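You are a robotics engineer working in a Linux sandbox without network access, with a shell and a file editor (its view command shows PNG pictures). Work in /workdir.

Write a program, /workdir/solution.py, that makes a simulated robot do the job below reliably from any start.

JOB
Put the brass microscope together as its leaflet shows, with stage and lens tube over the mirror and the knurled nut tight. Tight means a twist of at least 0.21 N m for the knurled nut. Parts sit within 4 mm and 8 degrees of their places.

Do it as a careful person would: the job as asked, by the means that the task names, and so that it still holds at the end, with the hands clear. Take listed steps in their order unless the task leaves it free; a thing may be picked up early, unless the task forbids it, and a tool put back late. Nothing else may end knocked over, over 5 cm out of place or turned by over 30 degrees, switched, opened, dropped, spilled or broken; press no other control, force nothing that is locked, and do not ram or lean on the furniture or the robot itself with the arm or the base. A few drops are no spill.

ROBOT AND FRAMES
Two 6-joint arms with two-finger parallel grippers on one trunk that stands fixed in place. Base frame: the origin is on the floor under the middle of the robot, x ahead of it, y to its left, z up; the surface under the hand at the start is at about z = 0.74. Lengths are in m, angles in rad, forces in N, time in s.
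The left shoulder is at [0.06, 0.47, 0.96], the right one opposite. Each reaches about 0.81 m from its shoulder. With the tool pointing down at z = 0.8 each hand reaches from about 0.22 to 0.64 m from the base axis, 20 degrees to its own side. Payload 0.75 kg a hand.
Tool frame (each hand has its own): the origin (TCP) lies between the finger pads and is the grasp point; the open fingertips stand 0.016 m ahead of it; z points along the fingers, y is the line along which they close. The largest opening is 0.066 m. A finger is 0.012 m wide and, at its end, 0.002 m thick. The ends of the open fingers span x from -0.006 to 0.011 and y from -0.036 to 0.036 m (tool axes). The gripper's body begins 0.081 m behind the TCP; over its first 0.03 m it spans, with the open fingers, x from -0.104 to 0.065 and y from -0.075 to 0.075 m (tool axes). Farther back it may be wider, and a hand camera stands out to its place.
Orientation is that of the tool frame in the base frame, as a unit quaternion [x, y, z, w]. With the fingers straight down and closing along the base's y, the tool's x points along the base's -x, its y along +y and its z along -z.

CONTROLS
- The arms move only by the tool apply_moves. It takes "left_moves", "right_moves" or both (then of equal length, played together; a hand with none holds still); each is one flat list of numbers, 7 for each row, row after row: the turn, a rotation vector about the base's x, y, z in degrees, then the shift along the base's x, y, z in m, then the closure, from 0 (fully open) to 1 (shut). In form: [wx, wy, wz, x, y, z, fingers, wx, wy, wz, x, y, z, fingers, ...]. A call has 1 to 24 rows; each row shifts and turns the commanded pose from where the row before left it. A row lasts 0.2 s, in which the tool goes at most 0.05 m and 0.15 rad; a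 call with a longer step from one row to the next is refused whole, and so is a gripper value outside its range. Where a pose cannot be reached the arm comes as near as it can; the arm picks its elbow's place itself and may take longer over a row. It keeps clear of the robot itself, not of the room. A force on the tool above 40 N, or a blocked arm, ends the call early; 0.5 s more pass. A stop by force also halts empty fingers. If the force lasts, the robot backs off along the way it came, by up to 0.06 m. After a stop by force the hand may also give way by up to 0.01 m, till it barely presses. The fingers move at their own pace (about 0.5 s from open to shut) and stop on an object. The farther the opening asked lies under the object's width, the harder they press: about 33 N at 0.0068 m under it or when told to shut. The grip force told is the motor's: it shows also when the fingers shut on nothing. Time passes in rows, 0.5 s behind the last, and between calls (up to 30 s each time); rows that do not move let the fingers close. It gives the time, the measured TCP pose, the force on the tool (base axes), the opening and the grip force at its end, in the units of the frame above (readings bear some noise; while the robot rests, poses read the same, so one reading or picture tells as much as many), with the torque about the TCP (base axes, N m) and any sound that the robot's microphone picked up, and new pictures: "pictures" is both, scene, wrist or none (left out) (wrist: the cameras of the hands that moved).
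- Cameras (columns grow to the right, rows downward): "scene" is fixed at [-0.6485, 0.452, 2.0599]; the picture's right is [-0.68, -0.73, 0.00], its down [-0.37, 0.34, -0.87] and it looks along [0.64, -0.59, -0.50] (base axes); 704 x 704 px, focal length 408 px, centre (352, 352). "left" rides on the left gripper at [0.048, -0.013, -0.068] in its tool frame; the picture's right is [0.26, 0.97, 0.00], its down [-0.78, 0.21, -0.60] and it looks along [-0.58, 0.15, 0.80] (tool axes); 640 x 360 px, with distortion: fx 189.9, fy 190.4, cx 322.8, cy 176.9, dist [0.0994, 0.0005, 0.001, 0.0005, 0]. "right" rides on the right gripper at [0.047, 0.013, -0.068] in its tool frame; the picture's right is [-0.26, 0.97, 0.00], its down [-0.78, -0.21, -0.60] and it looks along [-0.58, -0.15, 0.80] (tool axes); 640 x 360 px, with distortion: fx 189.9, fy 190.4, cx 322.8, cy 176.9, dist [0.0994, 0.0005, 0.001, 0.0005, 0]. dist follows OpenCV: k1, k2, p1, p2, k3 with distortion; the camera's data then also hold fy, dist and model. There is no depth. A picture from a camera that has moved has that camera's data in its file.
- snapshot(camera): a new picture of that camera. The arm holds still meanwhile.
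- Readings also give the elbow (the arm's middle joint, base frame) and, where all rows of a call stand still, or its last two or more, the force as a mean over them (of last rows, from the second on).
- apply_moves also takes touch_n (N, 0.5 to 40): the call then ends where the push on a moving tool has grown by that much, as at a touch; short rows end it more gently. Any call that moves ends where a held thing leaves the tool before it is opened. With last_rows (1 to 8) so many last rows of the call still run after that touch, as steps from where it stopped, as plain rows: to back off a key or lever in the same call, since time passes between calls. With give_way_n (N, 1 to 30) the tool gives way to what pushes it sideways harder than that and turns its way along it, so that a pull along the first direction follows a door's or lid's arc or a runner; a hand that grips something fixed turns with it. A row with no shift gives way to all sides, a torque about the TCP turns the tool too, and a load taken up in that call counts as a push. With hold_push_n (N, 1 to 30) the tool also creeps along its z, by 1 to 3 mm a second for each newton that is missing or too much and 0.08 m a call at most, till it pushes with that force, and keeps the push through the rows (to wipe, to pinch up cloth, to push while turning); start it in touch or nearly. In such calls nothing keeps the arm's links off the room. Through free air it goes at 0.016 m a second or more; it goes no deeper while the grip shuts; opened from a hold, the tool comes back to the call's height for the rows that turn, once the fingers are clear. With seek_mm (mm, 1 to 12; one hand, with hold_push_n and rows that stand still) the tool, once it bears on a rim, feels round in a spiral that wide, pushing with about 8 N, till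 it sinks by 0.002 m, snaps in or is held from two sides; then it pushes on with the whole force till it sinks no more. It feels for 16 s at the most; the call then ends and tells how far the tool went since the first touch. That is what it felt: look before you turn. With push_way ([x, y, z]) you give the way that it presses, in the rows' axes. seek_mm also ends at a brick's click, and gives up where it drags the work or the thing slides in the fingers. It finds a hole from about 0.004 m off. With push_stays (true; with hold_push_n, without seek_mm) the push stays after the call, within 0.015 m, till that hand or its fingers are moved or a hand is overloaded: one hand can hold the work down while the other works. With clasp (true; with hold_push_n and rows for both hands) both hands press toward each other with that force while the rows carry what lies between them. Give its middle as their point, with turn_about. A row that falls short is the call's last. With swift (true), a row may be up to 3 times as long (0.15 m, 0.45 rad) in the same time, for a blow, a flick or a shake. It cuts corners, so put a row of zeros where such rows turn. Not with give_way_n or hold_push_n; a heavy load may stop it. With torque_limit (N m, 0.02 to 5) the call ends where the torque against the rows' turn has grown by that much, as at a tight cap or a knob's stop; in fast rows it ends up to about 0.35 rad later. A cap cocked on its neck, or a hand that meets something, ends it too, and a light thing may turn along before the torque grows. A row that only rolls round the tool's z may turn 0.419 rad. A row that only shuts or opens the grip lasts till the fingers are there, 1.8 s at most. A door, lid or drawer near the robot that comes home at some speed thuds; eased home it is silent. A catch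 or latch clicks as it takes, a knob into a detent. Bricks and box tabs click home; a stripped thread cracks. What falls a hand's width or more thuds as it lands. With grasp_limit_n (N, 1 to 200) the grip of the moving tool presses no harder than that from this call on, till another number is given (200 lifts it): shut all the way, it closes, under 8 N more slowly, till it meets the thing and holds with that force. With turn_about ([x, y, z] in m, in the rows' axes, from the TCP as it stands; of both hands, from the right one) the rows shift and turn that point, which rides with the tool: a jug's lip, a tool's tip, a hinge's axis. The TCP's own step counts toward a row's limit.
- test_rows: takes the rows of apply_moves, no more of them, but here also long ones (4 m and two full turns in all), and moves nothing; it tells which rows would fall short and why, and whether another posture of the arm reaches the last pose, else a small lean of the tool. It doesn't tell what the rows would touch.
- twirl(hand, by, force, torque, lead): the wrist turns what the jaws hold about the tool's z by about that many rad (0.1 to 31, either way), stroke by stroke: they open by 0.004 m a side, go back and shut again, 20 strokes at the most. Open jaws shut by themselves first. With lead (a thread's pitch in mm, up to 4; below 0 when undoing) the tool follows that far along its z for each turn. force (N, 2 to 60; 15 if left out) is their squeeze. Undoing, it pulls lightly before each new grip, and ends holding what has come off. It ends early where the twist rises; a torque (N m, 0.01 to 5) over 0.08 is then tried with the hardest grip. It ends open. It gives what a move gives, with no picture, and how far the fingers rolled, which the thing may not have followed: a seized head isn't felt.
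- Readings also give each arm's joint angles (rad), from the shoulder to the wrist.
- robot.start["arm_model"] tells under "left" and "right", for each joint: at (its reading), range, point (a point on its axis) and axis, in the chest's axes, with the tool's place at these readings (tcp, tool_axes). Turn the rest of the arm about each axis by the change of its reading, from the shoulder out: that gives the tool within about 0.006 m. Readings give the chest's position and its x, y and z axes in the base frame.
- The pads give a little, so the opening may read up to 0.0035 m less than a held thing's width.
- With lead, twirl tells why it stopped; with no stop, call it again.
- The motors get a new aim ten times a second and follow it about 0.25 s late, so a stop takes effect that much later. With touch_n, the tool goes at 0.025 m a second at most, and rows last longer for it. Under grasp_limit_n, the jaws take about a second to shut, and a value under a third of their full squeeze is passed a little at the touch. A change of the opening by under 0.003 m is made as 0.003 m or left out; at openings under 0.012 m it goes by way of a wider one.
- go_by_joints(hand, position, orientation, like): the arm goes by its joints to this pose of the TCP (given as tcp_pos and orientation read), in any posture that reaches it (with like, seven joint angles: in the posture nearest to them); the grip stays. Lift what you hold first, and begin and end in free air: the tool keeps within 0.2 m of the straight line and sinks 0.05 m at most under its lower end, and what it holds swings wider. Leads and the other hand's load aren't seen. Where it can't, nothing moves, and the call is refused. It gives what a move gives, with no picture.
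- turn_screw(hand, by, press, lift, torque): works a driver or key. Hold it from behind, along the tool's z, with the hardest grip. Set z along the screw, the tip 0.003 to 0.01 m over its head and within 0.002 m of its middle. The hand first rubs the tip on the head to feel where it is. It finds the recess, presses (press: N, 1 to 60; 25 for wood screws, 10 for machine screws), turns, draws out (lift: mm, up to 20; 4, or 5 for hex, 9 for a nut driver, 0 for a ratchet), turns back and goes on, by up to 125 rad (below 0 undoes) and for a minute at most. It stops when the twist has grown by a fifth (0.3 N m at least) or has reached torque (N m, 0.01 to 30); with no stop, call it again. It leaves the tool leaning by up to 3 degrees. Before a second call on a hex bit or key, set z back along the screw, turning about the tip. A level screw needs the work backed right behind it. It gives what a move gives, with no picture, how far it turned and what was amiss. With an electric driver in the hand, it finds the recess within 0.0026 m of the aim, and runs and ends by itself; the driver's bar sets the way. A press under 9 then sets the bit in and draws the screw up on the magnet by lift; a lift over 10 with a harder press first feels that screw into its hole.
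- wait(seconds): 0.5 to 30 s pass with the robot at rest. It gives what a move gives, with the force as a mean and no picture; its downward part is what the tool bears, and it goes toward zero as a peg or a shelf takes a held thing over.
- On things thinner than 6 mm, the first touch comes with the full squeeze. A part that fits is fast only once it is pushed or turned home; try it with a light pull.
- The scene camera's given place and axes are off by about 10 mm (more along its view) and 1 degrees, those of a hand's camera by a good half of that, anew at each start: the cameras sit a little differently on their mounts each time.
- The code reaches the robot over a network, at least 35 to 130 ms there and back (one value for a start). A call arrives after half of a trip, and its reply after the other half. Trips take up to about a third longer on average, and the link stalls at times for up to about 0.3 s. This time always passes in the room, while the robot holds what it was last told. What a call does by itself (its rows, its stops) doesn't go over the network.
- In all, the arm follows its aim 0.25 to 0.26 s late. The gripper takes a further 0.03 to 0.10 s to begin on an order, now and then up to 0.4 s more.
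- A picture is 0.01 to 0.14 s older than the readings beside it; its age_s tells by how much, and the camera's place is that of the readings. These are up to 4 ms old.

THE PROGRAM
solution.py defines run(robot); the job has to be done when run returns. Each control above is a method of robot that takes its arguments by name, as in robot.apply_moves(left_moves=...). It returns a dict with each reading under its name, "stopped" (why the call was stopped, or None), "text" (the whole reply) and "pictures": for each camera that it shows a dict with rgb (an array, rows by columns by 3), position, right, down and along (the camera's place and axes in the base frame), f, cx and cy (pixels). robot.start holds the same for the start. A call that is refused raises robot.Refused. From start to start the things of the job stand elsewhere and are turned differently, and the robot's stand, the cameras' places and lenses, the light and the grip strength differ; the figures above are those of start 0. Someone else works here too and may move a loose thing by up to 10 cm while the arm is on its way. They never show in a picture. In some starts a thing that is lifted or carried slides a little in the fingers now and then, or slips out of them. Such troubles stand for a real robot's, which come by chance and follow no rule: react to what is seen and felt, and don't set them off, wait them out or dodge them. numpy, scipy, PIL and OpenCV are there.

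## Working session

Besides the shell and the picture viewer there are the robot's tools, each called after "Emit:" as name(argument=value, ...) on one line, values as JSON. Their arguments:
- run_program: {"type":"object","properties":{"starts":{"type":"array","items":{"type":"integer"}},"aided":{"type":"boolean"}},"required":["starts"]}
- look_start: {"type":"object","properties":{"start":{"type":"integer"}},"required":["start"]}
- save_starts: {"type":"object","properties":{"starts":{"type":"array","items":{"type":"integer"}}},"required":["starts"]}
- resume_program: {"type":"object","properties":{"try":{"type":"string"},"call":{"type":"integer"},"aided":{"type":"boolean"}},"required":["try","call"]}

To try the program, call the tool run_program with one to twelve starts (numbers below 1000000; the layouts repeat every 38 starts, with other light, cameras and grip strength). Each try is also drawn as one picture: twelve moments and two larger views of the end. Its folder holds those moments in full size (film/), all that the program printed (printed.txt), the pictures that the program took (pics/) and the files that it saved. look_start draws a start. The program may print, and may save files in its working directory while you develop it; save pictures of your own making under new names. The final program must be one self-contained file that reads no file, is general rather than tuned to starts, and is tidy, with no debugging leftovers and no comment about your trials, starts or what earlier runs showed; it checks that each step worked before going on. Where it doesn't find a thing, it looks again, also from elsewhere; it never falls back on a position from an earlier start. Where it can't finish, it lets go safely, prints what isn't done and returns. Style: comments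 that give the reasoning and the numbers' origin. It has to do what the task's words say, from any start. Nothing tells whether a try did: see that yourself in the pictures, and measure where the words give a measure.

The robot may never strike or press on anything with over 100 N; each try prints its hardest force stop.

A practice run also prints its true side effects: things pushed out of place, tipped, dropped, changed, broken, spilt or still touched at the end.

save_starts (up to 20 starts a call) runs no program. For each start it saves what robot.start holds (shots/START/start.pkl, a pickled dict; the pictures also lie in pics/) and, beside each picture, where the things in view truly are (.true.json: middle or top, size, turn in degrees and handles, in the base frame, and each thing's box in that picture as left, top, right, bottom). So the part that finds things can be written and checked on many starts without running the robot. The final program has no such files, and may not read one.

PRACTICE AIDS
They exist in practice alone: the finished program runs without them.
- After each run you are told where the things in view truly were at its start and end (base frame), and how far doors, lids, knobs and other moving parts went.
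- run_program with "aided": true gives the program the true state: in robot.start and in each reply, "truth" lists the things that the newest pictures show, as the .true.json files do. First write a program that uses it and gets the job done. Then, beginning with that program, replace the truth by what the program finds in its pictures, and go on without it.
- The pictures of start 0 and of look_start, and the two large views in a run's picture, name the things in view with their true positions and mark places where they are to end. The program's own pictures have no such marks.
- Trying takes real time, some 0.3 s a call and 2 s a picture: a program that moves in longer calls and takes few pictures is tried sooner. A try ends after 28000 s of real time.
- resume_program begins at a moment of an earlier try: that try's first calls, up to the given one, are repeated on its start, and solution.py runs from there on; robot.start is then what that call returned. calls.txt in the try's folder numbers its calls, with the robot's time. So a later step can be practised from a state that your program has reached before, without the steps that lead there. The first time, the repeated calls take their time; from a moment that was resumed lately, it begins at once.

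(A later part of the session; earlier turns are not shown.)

View /workdir/pics/o.png

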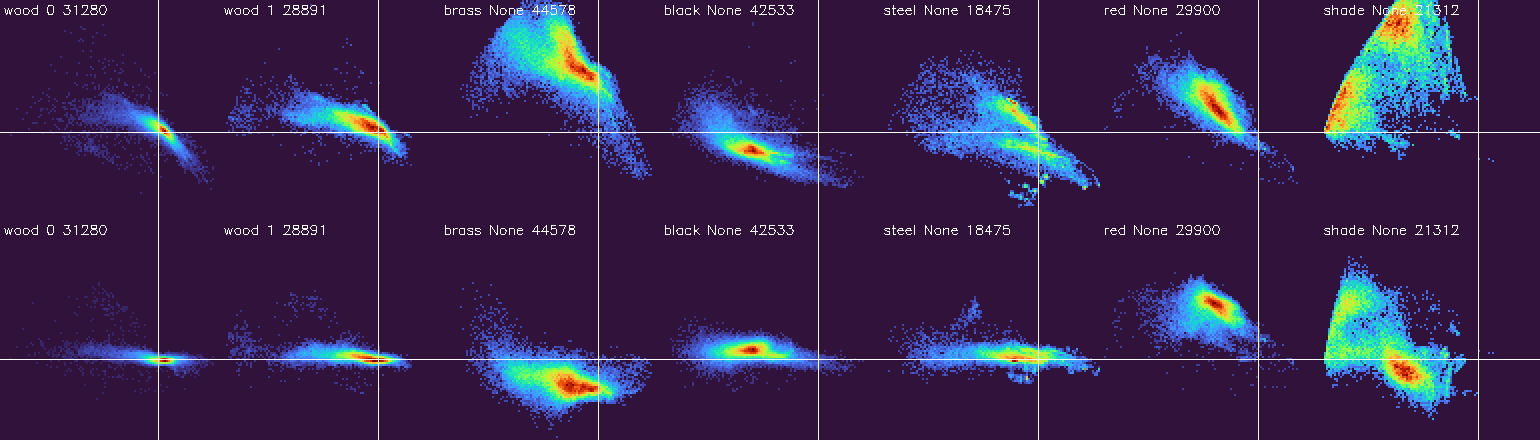

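```bash
cd /workdir; ls; wc -l src/*.py dev/*.py; cat src/a_math.py src/b_solid.py
```

```text
dev
pics
runs
shots
solution.py
src
start0
    95 src/a_math.py
   130 src/b_solid.py
   237 src/c_view.py
   103 src/d_parts.py
   107 src/e_arm.py
   116 src/f_belief.py
   211 src/g_hand.py
   393 src/h_plan.py
   156 src/j_sight.py
   256 src/k_job.py
   102 dev/bundle.py
     9 dev/calls.py
    16 dev/crop.py
    15 dev/crops.py
    57 dev/dims.py
    21 dev/e1.py
    13 dev/e10.py
    20 dev/e11.py
    16 dev/e12.py
    28 dev/e2.py
    47 dev/e3.py
    33 dev/e4.py
   128 dev/e5.py
    20 dev/e6.py
    20 dev/e7.py
    25 dev/e8.py
   141 dev/e9.py
    30 dev/env.py
    23 dev/env2.py
    27 dev/kin.py
    10 dev/layouts.py
    38 dev/lib0.py
    62 dev/lib1.py
    17 dev/logpics.py
    21 dev/main.py
    92 dev/models.py
    15 dev/mont.py
    18 dev/over.py
    49 dev/plansim.py
    26 dev/rec.py
    30 dev/samples.py
  2973 total
import functools

import cv2
import numpy as np
from scipy import ndimage
from scipy.spatial import ConvexHull
from scipy.spatial.transform import Rotation

MM = 1e-3
DEG = np.pi / 180
UP = np.array([0.0, 0.0, 1.0])


# ------------------------------------------------------------------ poses
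# A pose is a 4 x 4 matrix. A small change of a pose is six numbers in the
# pose's own frame: a rotation vector, then a shift.

def rot(x=0.0, y=0.0, z=0.0):
    return cv2.Rodrigues(np.array([x, y, z], float))[0]


def rotvec(matrix):
    return Rotation.from_matrix(matrix[..., :3, :3]).as_rotvec()


def pose(turn=None, at=(0, 0, 0)):
    out = np.eye(4)
    if turn is not None:
        out[:3, :3] = turn
    out[:3, 3] = at
    return out


def shift(x=0.0, y=0.0, z=0.0):
    return pose(at=(x, y, z))


def inv(p):
    return pose(p[:3, :3].T, -p[:3, :3].T @ p[:3, 3])


def apply(p, points):
    return np.asarray(points) @ p[:3, :3].T + p[:3, 3]


def changed(p, change):
    return p @ pose(rot(*change[:3]), change[3:])


def change_from(a, b):
    step = inv(a) @ b
    return np.r_[rotvec(step), step[:3, 3]]


def difference(a, b):
    """The turn and the shift that take pose a to pose b, along the room's axes."""
    return np.concatenate([rotvec(b[..., :3, :3] @ a[..., :3, :3].swapaxes(-1, -2)), (b - a)[..., :3, 3]], -1)


def moved(p, by):
    return pose(rot(*by[:3]) @ p[:3, :3], p[:3, 3] + by[3:])


def raised(p, height):
    return shift(z=height) @ p


def straight(start, goal, stride=15 * MM, turn=6 * DEG):
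    """Poses on the straight way from one pose to another, both included."""
    whole = difference(start, goal)
    count = 2 + int(max(norm(whole[3:]) / stride, norm(whole[:3]) / turn))
    return np.array([moved(start, whole * part) for part in np.linspace(0, 1, count)])


def carry_change(p):
    """The matrix that takes a change in frame a to frame b, for p = a as seen from b."""
    turn = p[:3, :3]
    return np.block([[turn, np.zeros((3, 3))], [np.cross(p[:3, 3], turn.T).T, turn]])


def spread(turn, move):
    """Covariance of a pose from standard deviations, each one number or three."""
    return np.diag(np.r_[np.broadcast_to(turn, 3), np.broadcast_to(move, 3)] ** 2)


def heading(p):
    return np.arctan2(p[1, 0], p[0, 0])


def wrap(angle):
    return (angle + np.pi) % (2 * np.pi) - np.pi


def norm(v):
    return np.linalg.norm(v, axis=-1)


# ------------------------------------------------------------------ solids
WOOD, BRASS, BLACK, STEEL, RED, SHADE, ANY = range(7)


class Hull:
    """A convex shape: its planes, and its edges with the normals of the two faces at each."""

    def __init__(self, points):
        self.points = np.asarray(points, float)
        hull = ConvexHull(self.points)
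        self.planes = hull.equations[np.unique(hull.equations.round(6), axis=0, return_index=True)[1]]
        face, side = np.nonzero(hull.neighbors > np.arange(len(hull.neighbors))[:, None])
        normals = np.stack([hull.equations[face, :3], hull.equations[hull.neighbors[face, side], :3]], 1)
        bend = (normals[:, 0] * normals[:, 1]).sum(1)
        real = bend < 1 - 1e-7
        self.ends = np.c_[hull.simplices[face, (side + 1) % 3], hull.simplices[face, (side + 2) % 3]][real]
        self.normals = normals[real]
        self.sharp = bend[real] < np.cos(35 * DEG)
        self.triangles = self.points[hull.simplices]
        self.volume = hull.volume

    def skin(self, spacing):
        """Points all over the surface."""
        points = []
        for a, b, c in self.triangles:
            n = int(max(norm(a - b), norm(b - c), norm(c - a)) / spacing) + 1
            i, j = np.nonzero(np.add.outer(np.arange(n + 1), np.arange(n + 1)) <= n)
            points.append(a + np.outer(i / n, b - a) + np.outer(j / n, c - a))
        return np.vstack(points)

    def span(self, origin, rays, margin=0.0):
        """Where each ray enters and leaves the shape, and the normals there."""
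        slope = rays @ self.planes[:, :3].T
        slope[np.abs(slope) < 1e-9] = 1e-9
        t = (margin - self.planes[:, :3] @ origin - self.planes[:, 3]) / slope
        enter, leave = np.where(slope < 0, t, -np.inf), np.where(slope > 0, t, np.inf)
        return enter.max(1), leave.min(1), self.planes[enter.argmax(1), :3], self.planes[leave.argmin(1), :3]


class Solid:
    """A convex piece of one material, with a convex hole if it has one. Points are in mm."""

    def __init__(self, stuff, points, hole=None):
        self.stuff = stuff
        self.hull = Hull(np.asarray(points) * MM)
        self.hole = None if hole is None else Hull(np.asarray(hole) * MM)
        self.middle = (self.hull.points.min(0) + self.hull.points.max(0)) / 2
        self.radius = norm(self.hull.points - self.middle).max()

    def cast(self, origin, rays):
        """For the unit rays that hit: their numbers, the distance, the normal and the material."""
        towards = self.middle - origin
        near = np.nonzero(towards @ towards - (rays @ towards) ** 2 < self.radius ** 2)[0]
        enter, leave, normal, _ = self.hull.span(origin, rays[near])
        stuff = np.full(len(near), self.stuff)
        if self.hole is not None:
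            first, last, _, wall = self.hole.span(origin, rays[near], 1e-5)
            inside = (first < enter) & (last > enter)
            enter = np.where(inside, last, enter)
            normal[inside], stuff[inside] = -wall[inside], SHADE
        hit = (enter < leave) & (enter > 0)
        return near[hit], enter[hit], normal[hit], stuff[hit]


class Body:
    """Solids that move as one, for keeping clear of things. Holes count as filled."""

    def __init__(self, solids):
        self.planes = np.vstack([solid.hull.planes for solid in solids])
        self.firsts = np.cumsum([0] + [len(solid.hull.planes) for solid in solids[:-1]])
        self.corners = np.vstack([solid.hull.points for solid in solids])
        self.middle = (self.corners.min(0) + self.corners.max(0)) / 2
        self.radius = norm(self.corners - self.middle).max()

    def distance(self, points, place=np.eye(4)):
        """At least how far each point lies outside, with the body at this place."""
        planes = self.planes @ inv(place)
        return np.maximum.reduceat(planes[:, :3] @ points.T + planes[:, 3:], self.firsts).min(0)


def box(x, y, z):
    return np.array([(a, b, c) for a in x for b in y for c in z], float)


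def slab(x, y, height, top, bottom, corner):
    """A box on the table with rounded edges; the last three numbers are their radii."""
    steps = np.linspace(0, np.pi / 2, 4)
    points = []
    for radius, level, way in ((top, height - top, 1), (bottom, bottom, -1)):
        for rise in steps:
            bend = corner * np.cos(rise) + 0.01
            for angle in steps:
                dx, dy = radius * (1 - np.cos(rise)) + bend * (1 - np.array([np.cos(angle), np.sin(angle)]))
                points.append(box((x[0] + dx, x[1] - dx), (y[0] + dy, y[1] - dy), [level + way * radius * np.sin(rise)]))
    return np.vstack(points)


def lathe(*profile, x=0.0):
    """A round shape about an upright axis at x, from (diameter, height) pairs."""
    angle = np.arange(24) * np.pi / 12
    # 0.503: a polygon of 24 sides with the circle's mean radius.
    return np.vstack([np.c_[x + 0.503 * d * np.cos(angle), 0.503 * d * np.sin(angle), np.full(24, z)]
                      for d, z in profile])


def drum(diameter, low, high, x=0.0):
    return lathe((diameter, low), (diameter, high), x=x)


def square(side, low, high):
    return box((-side / 2, side / 2), (-side / 2, side / 2), (low, high))


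def cast(things, rays):
    """What the camera's rays meet first among things, a list of (solids, pose in the camera)."""
    depth = np.full(len(rays), np.inf)
    normal = np.zeros((len(rays), 3))
    stuff = np.full(len(rays), WOOD)
    owner = np.full(len(rays), -1)
    for number, (solids, place) in enumerate(things):
        origin, local = inv(place)[:3, 3], rays @ place[:3, :3]
        for solid in solids:
            which, far, facing, material = solid.cast(origin, local)
            first = far < depth[which]
            which = which[first]
            depth[which], stuff[which], owner[which] = far[first], material[first], number
            normal[which] = facing[first] @ place[:3, :3].T
    return depth, normal, stuff, owner
```

```bash
cd /workdir; cat src/c_view.py src/d_parts.py
```

```text
# ------------------------------------------------------------------ pictures
# How each material looks, with the colours divided by the table's: mean and
# spread of the brightness, then of the yellowness (red minus blue).
LOOKS = np.array([
    (0.80, 0.25, 0.03, 0.11),   # WOOD
    (0.62, 0.28, 0.43, 0.15),   # BRASS
    (0.26, 0.18, -0.06, 0.14),  # BLACK
    (0.72, 0.38, -0.08, 0.28),  # STEEL
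    (0.40, 0.15, 0.18, 0.10),   # RED
    (0.14, 0.16, 0.18, 0.16),   # SHADE: the inside of a hole
    (0.70, 0.60, 0.00, 0.35),   # ANY
])


class View:
    """One picture of a hand camera, with its lens model."""

    def __init__(self, picture):
        self.rgb = picture["rgb"]
        self.focal = np.array([picture["f"], picture.get("fy", picture["f"])])
        self.centre = np.array([picture["cx"], picture["cy"]]) - 0.2
        self.dist = np.asarray(picture.get("dist", np.zeros(5)), float)
        self.size = np.array(self.rgb.shape[1::-1])
        self.hidden = np.zeros(self.rgb.shape[:2], np.uint8)
        self.set_wood(self.wood_colour())

    def wood_colour(self):
        """The table is the commonest light orange colour in the picture."""
        rgb = self.rgb[::4, ::4].reshape(-1, 3).astype(np.float32) + 1
        warmth = np.log(rgb[:, 0] / rgb[:, 2])
        wood = (warmth > 0.3) & (warmth < 0.95) & (rgb[:, 1] > 70) & (rgb[:, 1] > 0.68 * rgb[:, 0])
        return np.median(rgb[wood], 0) if wood.sum() > 200 else np.array([190.0, 150.0, 105.0])

    def set_wood(self, colour):
        red, green, blue = cv2.split(self.rgb.astype(np.float32) / np.float32(colour))
        self.looks = cv2.merge([(red + green + blue) / 3, red - blue, red - green])

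    def project(self, points):
        k1, k2, p1, p2, k3 = self.dist
        x, y = (points[..., i] / np.maximum(points[..., 2], 1e-3) for i in (0, 1))
        r2 = np.minimum(x * x + y * y, 9.0)
        grow = 1 + r2 * (k1 + r2 * (k2 + r2 * k3))
        bent = np.stack([x * grow + 2 * p1 * x * y + p2 * (r2 + 2 * x * x),
                         y * grow + 2 * p2 * x * y + p1 * (r2 + 2 * y * y)], -1)
        return bent * self.focal + self.centre

    def rays(self, pixels):
        flat = (np.asarray(pixels, float) - self.centre) / self.focal
        guess = np.c_[flat / np.sqrt(1 + self.dist[0] * (flat ** 2).sum(1, keepdims=True)), np.ones(len(flat))]
        for _ in range(5):
            slope = 1 + 2.5 * self.dist[0] * (guess[:, :2] ** 2).sum(1, keepdims=True)
            guess[:, :2] += (pixels - self.project(guess)) / self.focal / slope
        return guess / norm(guess)[:, None]

    def inside(self, pixels, margin=2):
        return ((pixels > margin) & (pixels < self.size - 1 - margin)).all(-1)

    def free(self, pixels):
        """Whether these pixels lie in the picture and clear of the fingers."""
        spot = np.clip(np.rint(pixels), 0, self.size - 1).astype(int)
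        return self.inside(pixels) & (self.hidden[spot[..., 1], spot[..., 0]] == 0)

    def sample(self, pixels):
        pixels = np.ascontiguousarray(pixels, np.float32)
        return cv2.remap(self.looks, pixels, None, cv2.INTER_CUBIC, borderMode=cv2.BORDER_REPLICATE)

    def cover(self, solids, place):
        """The mask of the pixels that these solids cover."""
        mask = np.zeros_like(self.hidden)
        for solid in solids:
            ends = apply(place, solid.hull.points)[solid.hull.ends]
            along = np.linspace(0, 1, 6)[:, None, None]
            points = (ends[:, 0] * along + ends[:, 1] * (1 - along)).reshape(-1, 3)
            points = points[points[:, 2] > 2 * MM]
            if len(points) > 2:
                # Straight lines bend in the picture, so take the outline before the lens.
                ring = cv2.convexHull(np.float32(points[:, :2] / points[:, 2:]))[:, 0]
                ring = np.linspace(ring, np.roll(ring, -1, 0), 16, axis=1).reshape(-1, 2)
                outline = self.project(np.c_[np.clip(ring, -20, 20), np.ones(len(ring))])
                cv2.fillPoly(mask, [np.rint(outline).astype(np.int32)], 1)
        return mask


class Outline:
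    """Points on those edges of a model that should show in a view, about `spacing` pixels apart."""

    def __init__(self, view, solids, place, others=(), spacing=2.0, behind=WOOD, creases=True):
        eye = inv(place)[:3, 3]
        starts, ends, tags = [], [], []
        for number, solid in enumerate(solids):
            for is_hole, hull in enumerate((solid.hull, solid.hole)):
                if hull is not None:
                    a, b = hull.points[hull.ends[:, 0]], hull.points[hull.ends[:, 1]]
                    front = np.einsum("ijk,ik->ij", hull.normals, eye - a) > 0
                    shows = hull.sharp if is_hole else (front[:, 0] != front[:, 1]) | (front.all(1) & hull.sharp)
                    starts.append(a[shows])
                    ends.append(b[shows])
                    tags.append(np.c_[np.full((shows.sum(), 2), (number, is_hole)), hull.ends[shows]])
        starts, ends = np.vstack(starts), np.vstack(ends)
        # Fine steps along every edge first, then thinned to an even spacing in the picture.
        count = np.ceil(norm(ends - starts) / (0.6 * MM)).astype(int)
        edge = np.repeat(np.arange(len(count)), count)
        part = (np.arange(len(edge)) - (np.cumsum(count) - count)[edge] + 0.5) / count[edge]
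        step = (ends - starts)[edge] / count[edge, None]
        points = starts[edge] + (ends - starts)[edge] * part[:, None]
        seen = apply(place, points)
        pixels = view.project(seen)
        tangent = view.project(apply(place, points + step)) - pixels
        shown = (seen[:, 2] > 10 * MM) & view.inside(pixels) & (norm(tangent) > 1e-3)
        keep = np.nonzero(np.diff(np.cumsum(norm(tangent) * shown) // spacing, prepend=0) > 0)[0]
        self.whole = len(keep)
        keep = keep[view.free(pixels[keep])]
        pixels, tangent = pixels[keep], tangent[keep] / norm(tangent[keep])[:, None]
        across = np.c_[-tangent[:, 1], tangent[:, 0]]
        # One ray at the edge tells whether it is in sight, one to each side what meets there.
        rays = view.rays(np.vstack([pixels, pixels - across, pixels + across]))
        depth, normal, stuff, owner = (a.reshape(3, len(keep), *a.shape[1:])
                                       for a in cast([(solids, place), *others], rays))
        stuff[owner < 0] = behind
        far = norm(seen[keep])
        clear = (depth[0] > far - 0.7 * MM) & ~((owner[1:] > 0) & (depth[1:] < far - 2 * MM)).any(0)
        with np.errstate(invalid="ignore"):
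            jump = np.abs(depth[1] - depth[2]) > 4 * MM + 0.03 * far
        crease = ((normal[1] * normal[2]).sum(1) < 0.8) | jump
        differs = stuff[1] != stuff[2]
        good = clear & (differs | crease & creases) & (owner[1:] == 0).any(0)
        self.points, self.pixels, self.across = points[keep][good], pixels[good], across[good]
        self.stuff = stuff[1:, good]
        # An edge within one material often doesn't show at all.
        self.weight = np.where(differs[good], 1.0, 0.4)
        self.tags, self.part = np.vstack(tags)[edge[keep][good]], part[keep][good]

    def __len__(self):
        return len(self.points)

    def slopes(self, view, place):
        """How far each point moves across its edge (pixels) for a change of the pose."""
        moves = np.concatenate([np.cross(np.eye(3)[:, None], self.points), np.tile(np.eye(3)[:, None], (1, len(self), 1))])
        moved = view.project(apply(place, self.points + 1e-5 * moves)) - self.pixels
        return (moved * self.across).sum(-1).T / 1e-5

    def find_edges(self, view, reach, most=5):
        """The best edges in the picture across each point: their offsets, and 0..1 for how well they match."""
        offsets = np.arange(-reach - 3, reach + 3.1, 0.5)
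        line = self.pixels[:, None] + offsets[:, None] * self.across[:, None]
        along = self.across[:, None, ::-1] * (1, -1)
        looks = sum(view.sample(line + side * along) for side in (-0.8, 0, 0.8))[..., :2] / 3
        slope = ndimage.gaussian_filter1d(looks, 1.2, axis=1, order=1) * 2
        strength = np.hypot(slope[..., 0], 1.5 * slope[..., 1])
        odd = 0
        for stuff, samples in zip(self.stuff, (4, -4)):
            # Two pixels to each side the colour should be that of the material there.
            usual = LOOKS[stuff, None]
            off = (np.roll(looks, samples, 1) - usual[..., ::2]) / usual[..., 1::2]
            off[stuff == BRASS, :, 0] = np.minimum(off, off / 2)[stuff == BRASS, :, 0]  # it glints
            odd = odd + (off ** 2).sum(-1)
        before, after = np.roll(strength, 1, 1), np.roll(strength, -1, 1)
        peak = (strength > before) & (strength >= after) & (np.abs(offsets) <= reach) & view.free(line)
        match = peak * strength ** 2 / (strength ** 2 + 0.06 ** 2) * np.exp(-0.3 * np.maximum(odd - 3, 0))
        exact = offsets + 0.25 * (after - before) / np.maximum(2 * strength - before - after, 1e-9)
        best = np.argsort(-match, 1)[:, :most]
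        match = np.take_along_axis(match, best, 1)
        return np.where(match > 0, np.take_along_axis(exact, best, 1), 0), match


class Fit:
    """A model's pose in a camera from the edges in the picture, searched round a guess.

    `information` is what the picture alone tells about the pose, `score` the
    share of the outline that lies on matching edges."""
    STRAY = 0.06  # the weight of "this edge isn't there"

    def __init__(self, view, solids, guess, covariance, others=(), behind=WOOD, creases=True, rounds=3):
        self.place, self.score, self.count = guess, 0.0, 0
        self.information = np.zeros((6, 6))
        prior = np.linalg.inv(covariance)
        for number in range(rounds):
            outline = Outline(view, solids, self.place, others, behind=behind, creases=creases)
            if len(outline) < 12:
                self.score = 0.0
                return
            slopes = outline.slopes(view, self.place)
            doubt = np.sqrt(np.einsum("ij,jk,ik->i", slopes, covariance, slopes))
            reach = int(np.clip(2.5 * np.percentile(doubt, 80) + 2, 4, 30 if number == 0 else 8 // number))
            self.offsets, self.match = outline.find_edges(view, reach)
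            self.slopes, self.outline = slopes, outline
            # Errors of the model repeat along an edge: at most about 60 points count as independent.
            self.share = outline.weight / max(2.0, outline.weight.sum() / 60)
            pull = change_from(self.place, guess)
            starts = self.search(covariance, reach) if number == 0 else [np.zeros(6)]
            widths = (2.0, 1.4, 1.0, 0.7) if number == 0 else (1.0, 0.7, 0.5, 0.5)
            step = max((self.climb(start, widths, prior, pull) for start in starts), key=lambda c: c[0])[1]
            self.place = changed(self.place, step)
        self.miss = self.offsets - (slopes @ step)[:, None]
        belief = self.belief(self.miss, 0.5).sum(1)
        self.information = (slopes.T * (belief * self.share)) @ slopes / 0.5 ** 2
        self.hits = (np.minimum(2 * self.match, 1) * np.exp(-0.5 * (self.miss / 0.9) ** 2)).max(1)
        self.score = np.average(self.hits, weights=outline.weight ** 2)
        self.count = len(outline)
        self.step = change_from(guess, self.place)
        self.pull = (self.information + prior) @ self.step
        self.surprise = self.step @ prior @ self.step

    def belief(self, miss, width):
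        near = self.match * np.exp(-0.5 * (miss / width) ** 2)
        return near / (near.sum(1, keepdims=True) + self.STRAY)

    def search(self, covariance, reach):
        """Try many poses from the guess's spread, and return a few good ones that differ."""
        grid = np.arange(-reach - 1, reach + 1.1, 0.5)
        width = max(1.2, reach / 10)
        near = (self.match[..., None] * np.exp(-0.5 * ((self.offsets[..., None] - grid) / width) ** 2)).sum(1)
        gain = np.log1p(near / self.STRAY) * self.share[:, None]
        gain[:, [0, -1]] = 0
        draws = np.random.default_rng(0).normal(size=(2000, 6)) * 1.2
        steps = draws @ np.linalg.cholesky(covariance).T
        moves = steps @ self.slopes.T
        cells = np.clip(np.rint((moves - grid[0]) * 2), 0, len(grid) - 1).astype(int)
        value = gain[np.arange(len(gain)), cells].sum(1) - 0.5 * (draws ** 2).sum(1)
        starts = [np.zeros(6)]
        for _ in range(4):
            best = value.argmax()
            starts.append(steps[best])
            value[np.abs(moves - moves[best]).mean(1) < width] = -np.inf
        return starts

    def climb(self, step, widths, prior, pull):
        for width in np.repeat(widths, 2):
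            belief = self.belief(self.offsets - (self.slopes @ step)[:, None], width)
            weighted = self.slopes.T * self.share / width ** 2
            step = np.linalg.solve((weighted * belief.sum(1)) @ self.slopes + prior,
                                   weighted @ (belief * self.offsets).sum(1) + prior @ pull)
        miss = self.offsets - (self.slopes @ step)[:, None]
        near = (self.match * np.exp(-0.5 * (miss / widths[-1]) ** 2)).sum(1)
        return self.share @ np.log1p(near / self.STRAY) - 0.5 * (step - pull) @ prior @ (step - pull), step


# ------------------------------------------------------------------ the kit
# All sizes are in mm and were measured in pictures of the parts. A part's frame
# is the one it has in the microscope: z up, x from the post towards the mirror,
# the origin at its lowest level.
TABLE = 0.74
OPTICAL_AXIS = 60.0  # from the post


class Hold:
    """A way to pinch a part: the point between the pads, `depth` behind the fingertips, and the opening there.

    sides: the headings that the tool's x may have in the part's frame. A hold that
    isn't firm will do for moving the part about, but not for fitting it."""

    def __init__(self, pinch, depth, width, sides=(0,), firm=True):
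        self.pinch, self.depth, self.width = np.multiply(pinch, MM), depth * MM, width * MM
        self.sides, self.firm = np.multiply(sides, DEG), firm


class Part:
    """A thing's shape, the ways to hold it and its place in the microscope.

    seat: where its origin ends in the foot's frame. base: the part that takes it.
    travel: how far it goes down to the seat from where it may first touch, and
    from where it fits snugly."""

    def __init__(self, solids, holds=(), seat=(0, 0, 0), base="foot", travel=(0, 0), round=False):
        self.solids, self.body, self.holds, self.round = solids, Body(solids), holds, round
        self.seat, self.base = pose(at=np.multiply(seat, MM)), base
        self.travel, self.snug = np.multiply(travel, MM)
        points = np.vstack([solid.hull.skin(4 * MM) for solid in solids])
        self.points = points[np.unique(np.rint(points / (5 * MM)), axis=0, return_index=True)[1]]
        self.height = points[:, 2].max()
        self.rests = [shift(z=TABLE)]


def on_swivel(points):
    """The mirror's disc leans by 40 degrees about an axis 32.6 mm above the peg's end."""
    return points @ rot(y=40 * DEG).T + (0, 0, 32.6)


PARTS = {
    "foot": Part([
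        Solid(BLACK, slab((-24.1, 22.7), (-49.7, 49.7), 16.9, 4.2, 8, 5.3)),
        *[Solid(BLACK, slab((12.7, 110.3), y, 18.9, 8, 8.8, 5.9)) for y in ((27.2, 50), (-50, -27.2))],
        Solid(BLACK, box((51.2, 68.8), (-30, 30), (0, 4.8))),
        Solid(BRASS, drum(17.8, 4.8, 19.5, OPTICAL_AXIS), drum(6.8, 5.8, 19.5, OPTICAL_AXIS)),
        Solid(BRASS, drum(35.8, 18.9, 20.8)),
        Solid(BRASS, drum(23, 20.8, 60.1)),
        Solid(BRASS, drum(33.5, 60.1, 63.4)),
        Solid(STEEL, np.vstack([square(11.9, 63.4, 130.7), square(7.5, 131.2, 132.6)])),
        Solid(STEEL, lathe((7.5, 132.6), (7.5, 147.7), (5.9, 148.5))),
    ], [Hold((0, 0, 78), 10, 11.9, (0, 90, 180, 270))]),
    "block": Part([
        Solid(RED, box((-85, 85), (-30, 30), (0, 33.5))),
        *[Solid(SHADE, drum(d, 32.5, 33.6, x)) for d, x in ((10, 56), (19.8, 0), (24.9, -55))],
    ]),
    "mirror": Part([
        Solid(BRASS, drum(6.5, 0, 14)),
        Solid(BRASS, box((-5.7, 5.7), (-19.3, 19.3), (14, 15.6))),
        *[Solid(BRASS, box((-5.7, 5.7), (side * 17.3, side * 19.3), (15.6, 38.4))) for side in (1, -1)],
        Solid(BRASS, on_swivel(drum(33, -2, 2))),
        Solid(ANY, on_swivel(drum(30, 0, 2.2))),
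    ], [Hold((0, 0, 30), 11, 38.5, (0, 180))], seat=(OPTICAL_AXIS, 0, 6), travel=(13.5, 13.5)),
    "stage": Part([
        Solid(BLACK, square(25.5, 0, 17.9), square(12.3, 0, 17.9)),
        Solid(BLACK, box((12.75, 24.1), (-13, 13), (0, 4.4))),
        Solid(BLACK, box((24.1, 92), (-35, 35), (0, 4.5)), drum(15.3, 0, 4.5, OPTICAL_AXIS)),
        *[Solid(STEEL, box((35.4, 74.1), (side * 21.6, side * 26.5), (4.5, 5.6))) for side in (1, -1)],
    ], [Hold((0, 0, 14), 7.5, 25.5, (90, 270)), Hold((1, 0, 11), 9, 25.5, (0, 180), firm=False),
        Hold((0, 0, 15), 6.5, 36, (45, 135, 225, 315), firm=False)], seat=(0, 0, 63.7), travel=(84.8, 67.5)),
    "column": Part([
        Solid(BRASS, drum(24.8, 0, 34.3), drum(17.2, 0, 34.3)),
    ], [Hold((0, 0, 20), 11, 24.8)], seat=(0, 0, 81.7), travel=(66.8, 49.5), round=True),
    "arm": Part([
        Solid(BRASS, square(25.5, 0, 17.7), square(12.3, 0, 17.7)),
        Solid(BRASS, box((12.75, 44.5), (-6.6, 6.6), (2.6, 14.9))),
        Solid(BRASS, drum(33.8, 0, 24, OPTICAL_AXIS), drum(23.9, 0, 24, OPTICAL_AXIS)),
    ], [Hold((1, 0, 11), 9, 25.5, (0, 180)),
        Hold((OPTICAL_AXIS, 0, 14), 10, 33.8, (0, 25, 50, 130, 155, 180, 205, 230, 310, 335), firm=False)],
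        seat=(0, 0, 115.8), travel=(32.7, 15.4)),
    # The nut's seat is where it meets the thread.
    "nut": Part([
        Solid(BRASS, drum(29.6, 4.3, 15), drum(7.9, 4.3, 15)),
        Solid(BRASS, drum(16, 0, 4.3), drum(7.9, 0, 4.3)),
    ], [Hold((0, 0, 11), 6.5, 29.6)], seat=(0, 0, 141), travel=(7.5, 7.5), round=True),
    "tube": Part([
        Solid(STEEL, drum(12.2, 0, 16.1)),
        Solid(BRASS, lathe((16.7, 16.1), (23.4, 19.9), (23.4, 56.4))),
        Solid(BLACK, drum(33, 56.4, 60.8)),
        Solid(BRASS, drum(23.4, 60.8, 111), drum(18.8, 81, 111)),
    ], [Hold((0, 0, 90), 12, 23.4)], seat=(OPTICAL_AXIS, 0, 83.4), base="arm", travel=(56.4, 36.5), round=True),
    "eyepiece": Part([
        Solid(STEEL, drum(17.6, 0, 20.6)),
        Solid(BLACK, drum(26.3, 20.6, 32.3)),
        Solid(STEEL, drum(9.9, 31.3, 32.4)),
    ], [Hold((0, 0, 27), 8, 26.3)], seat=(OPTICAL_AXIS, 0, 173.8), base="tube", travel=(20.6, 20.6), round=True),
}
PEG_HOLE = shift(56 * MM, 0, 20 * MM)  # where the mirror stands in the block
THREAD = 7.3 * MM  # how far the nut is screwed down
ORDER = ("mirror", "stage", "column", "arm", "nut", "tube", "eyepiece")  # the leaflet's
```

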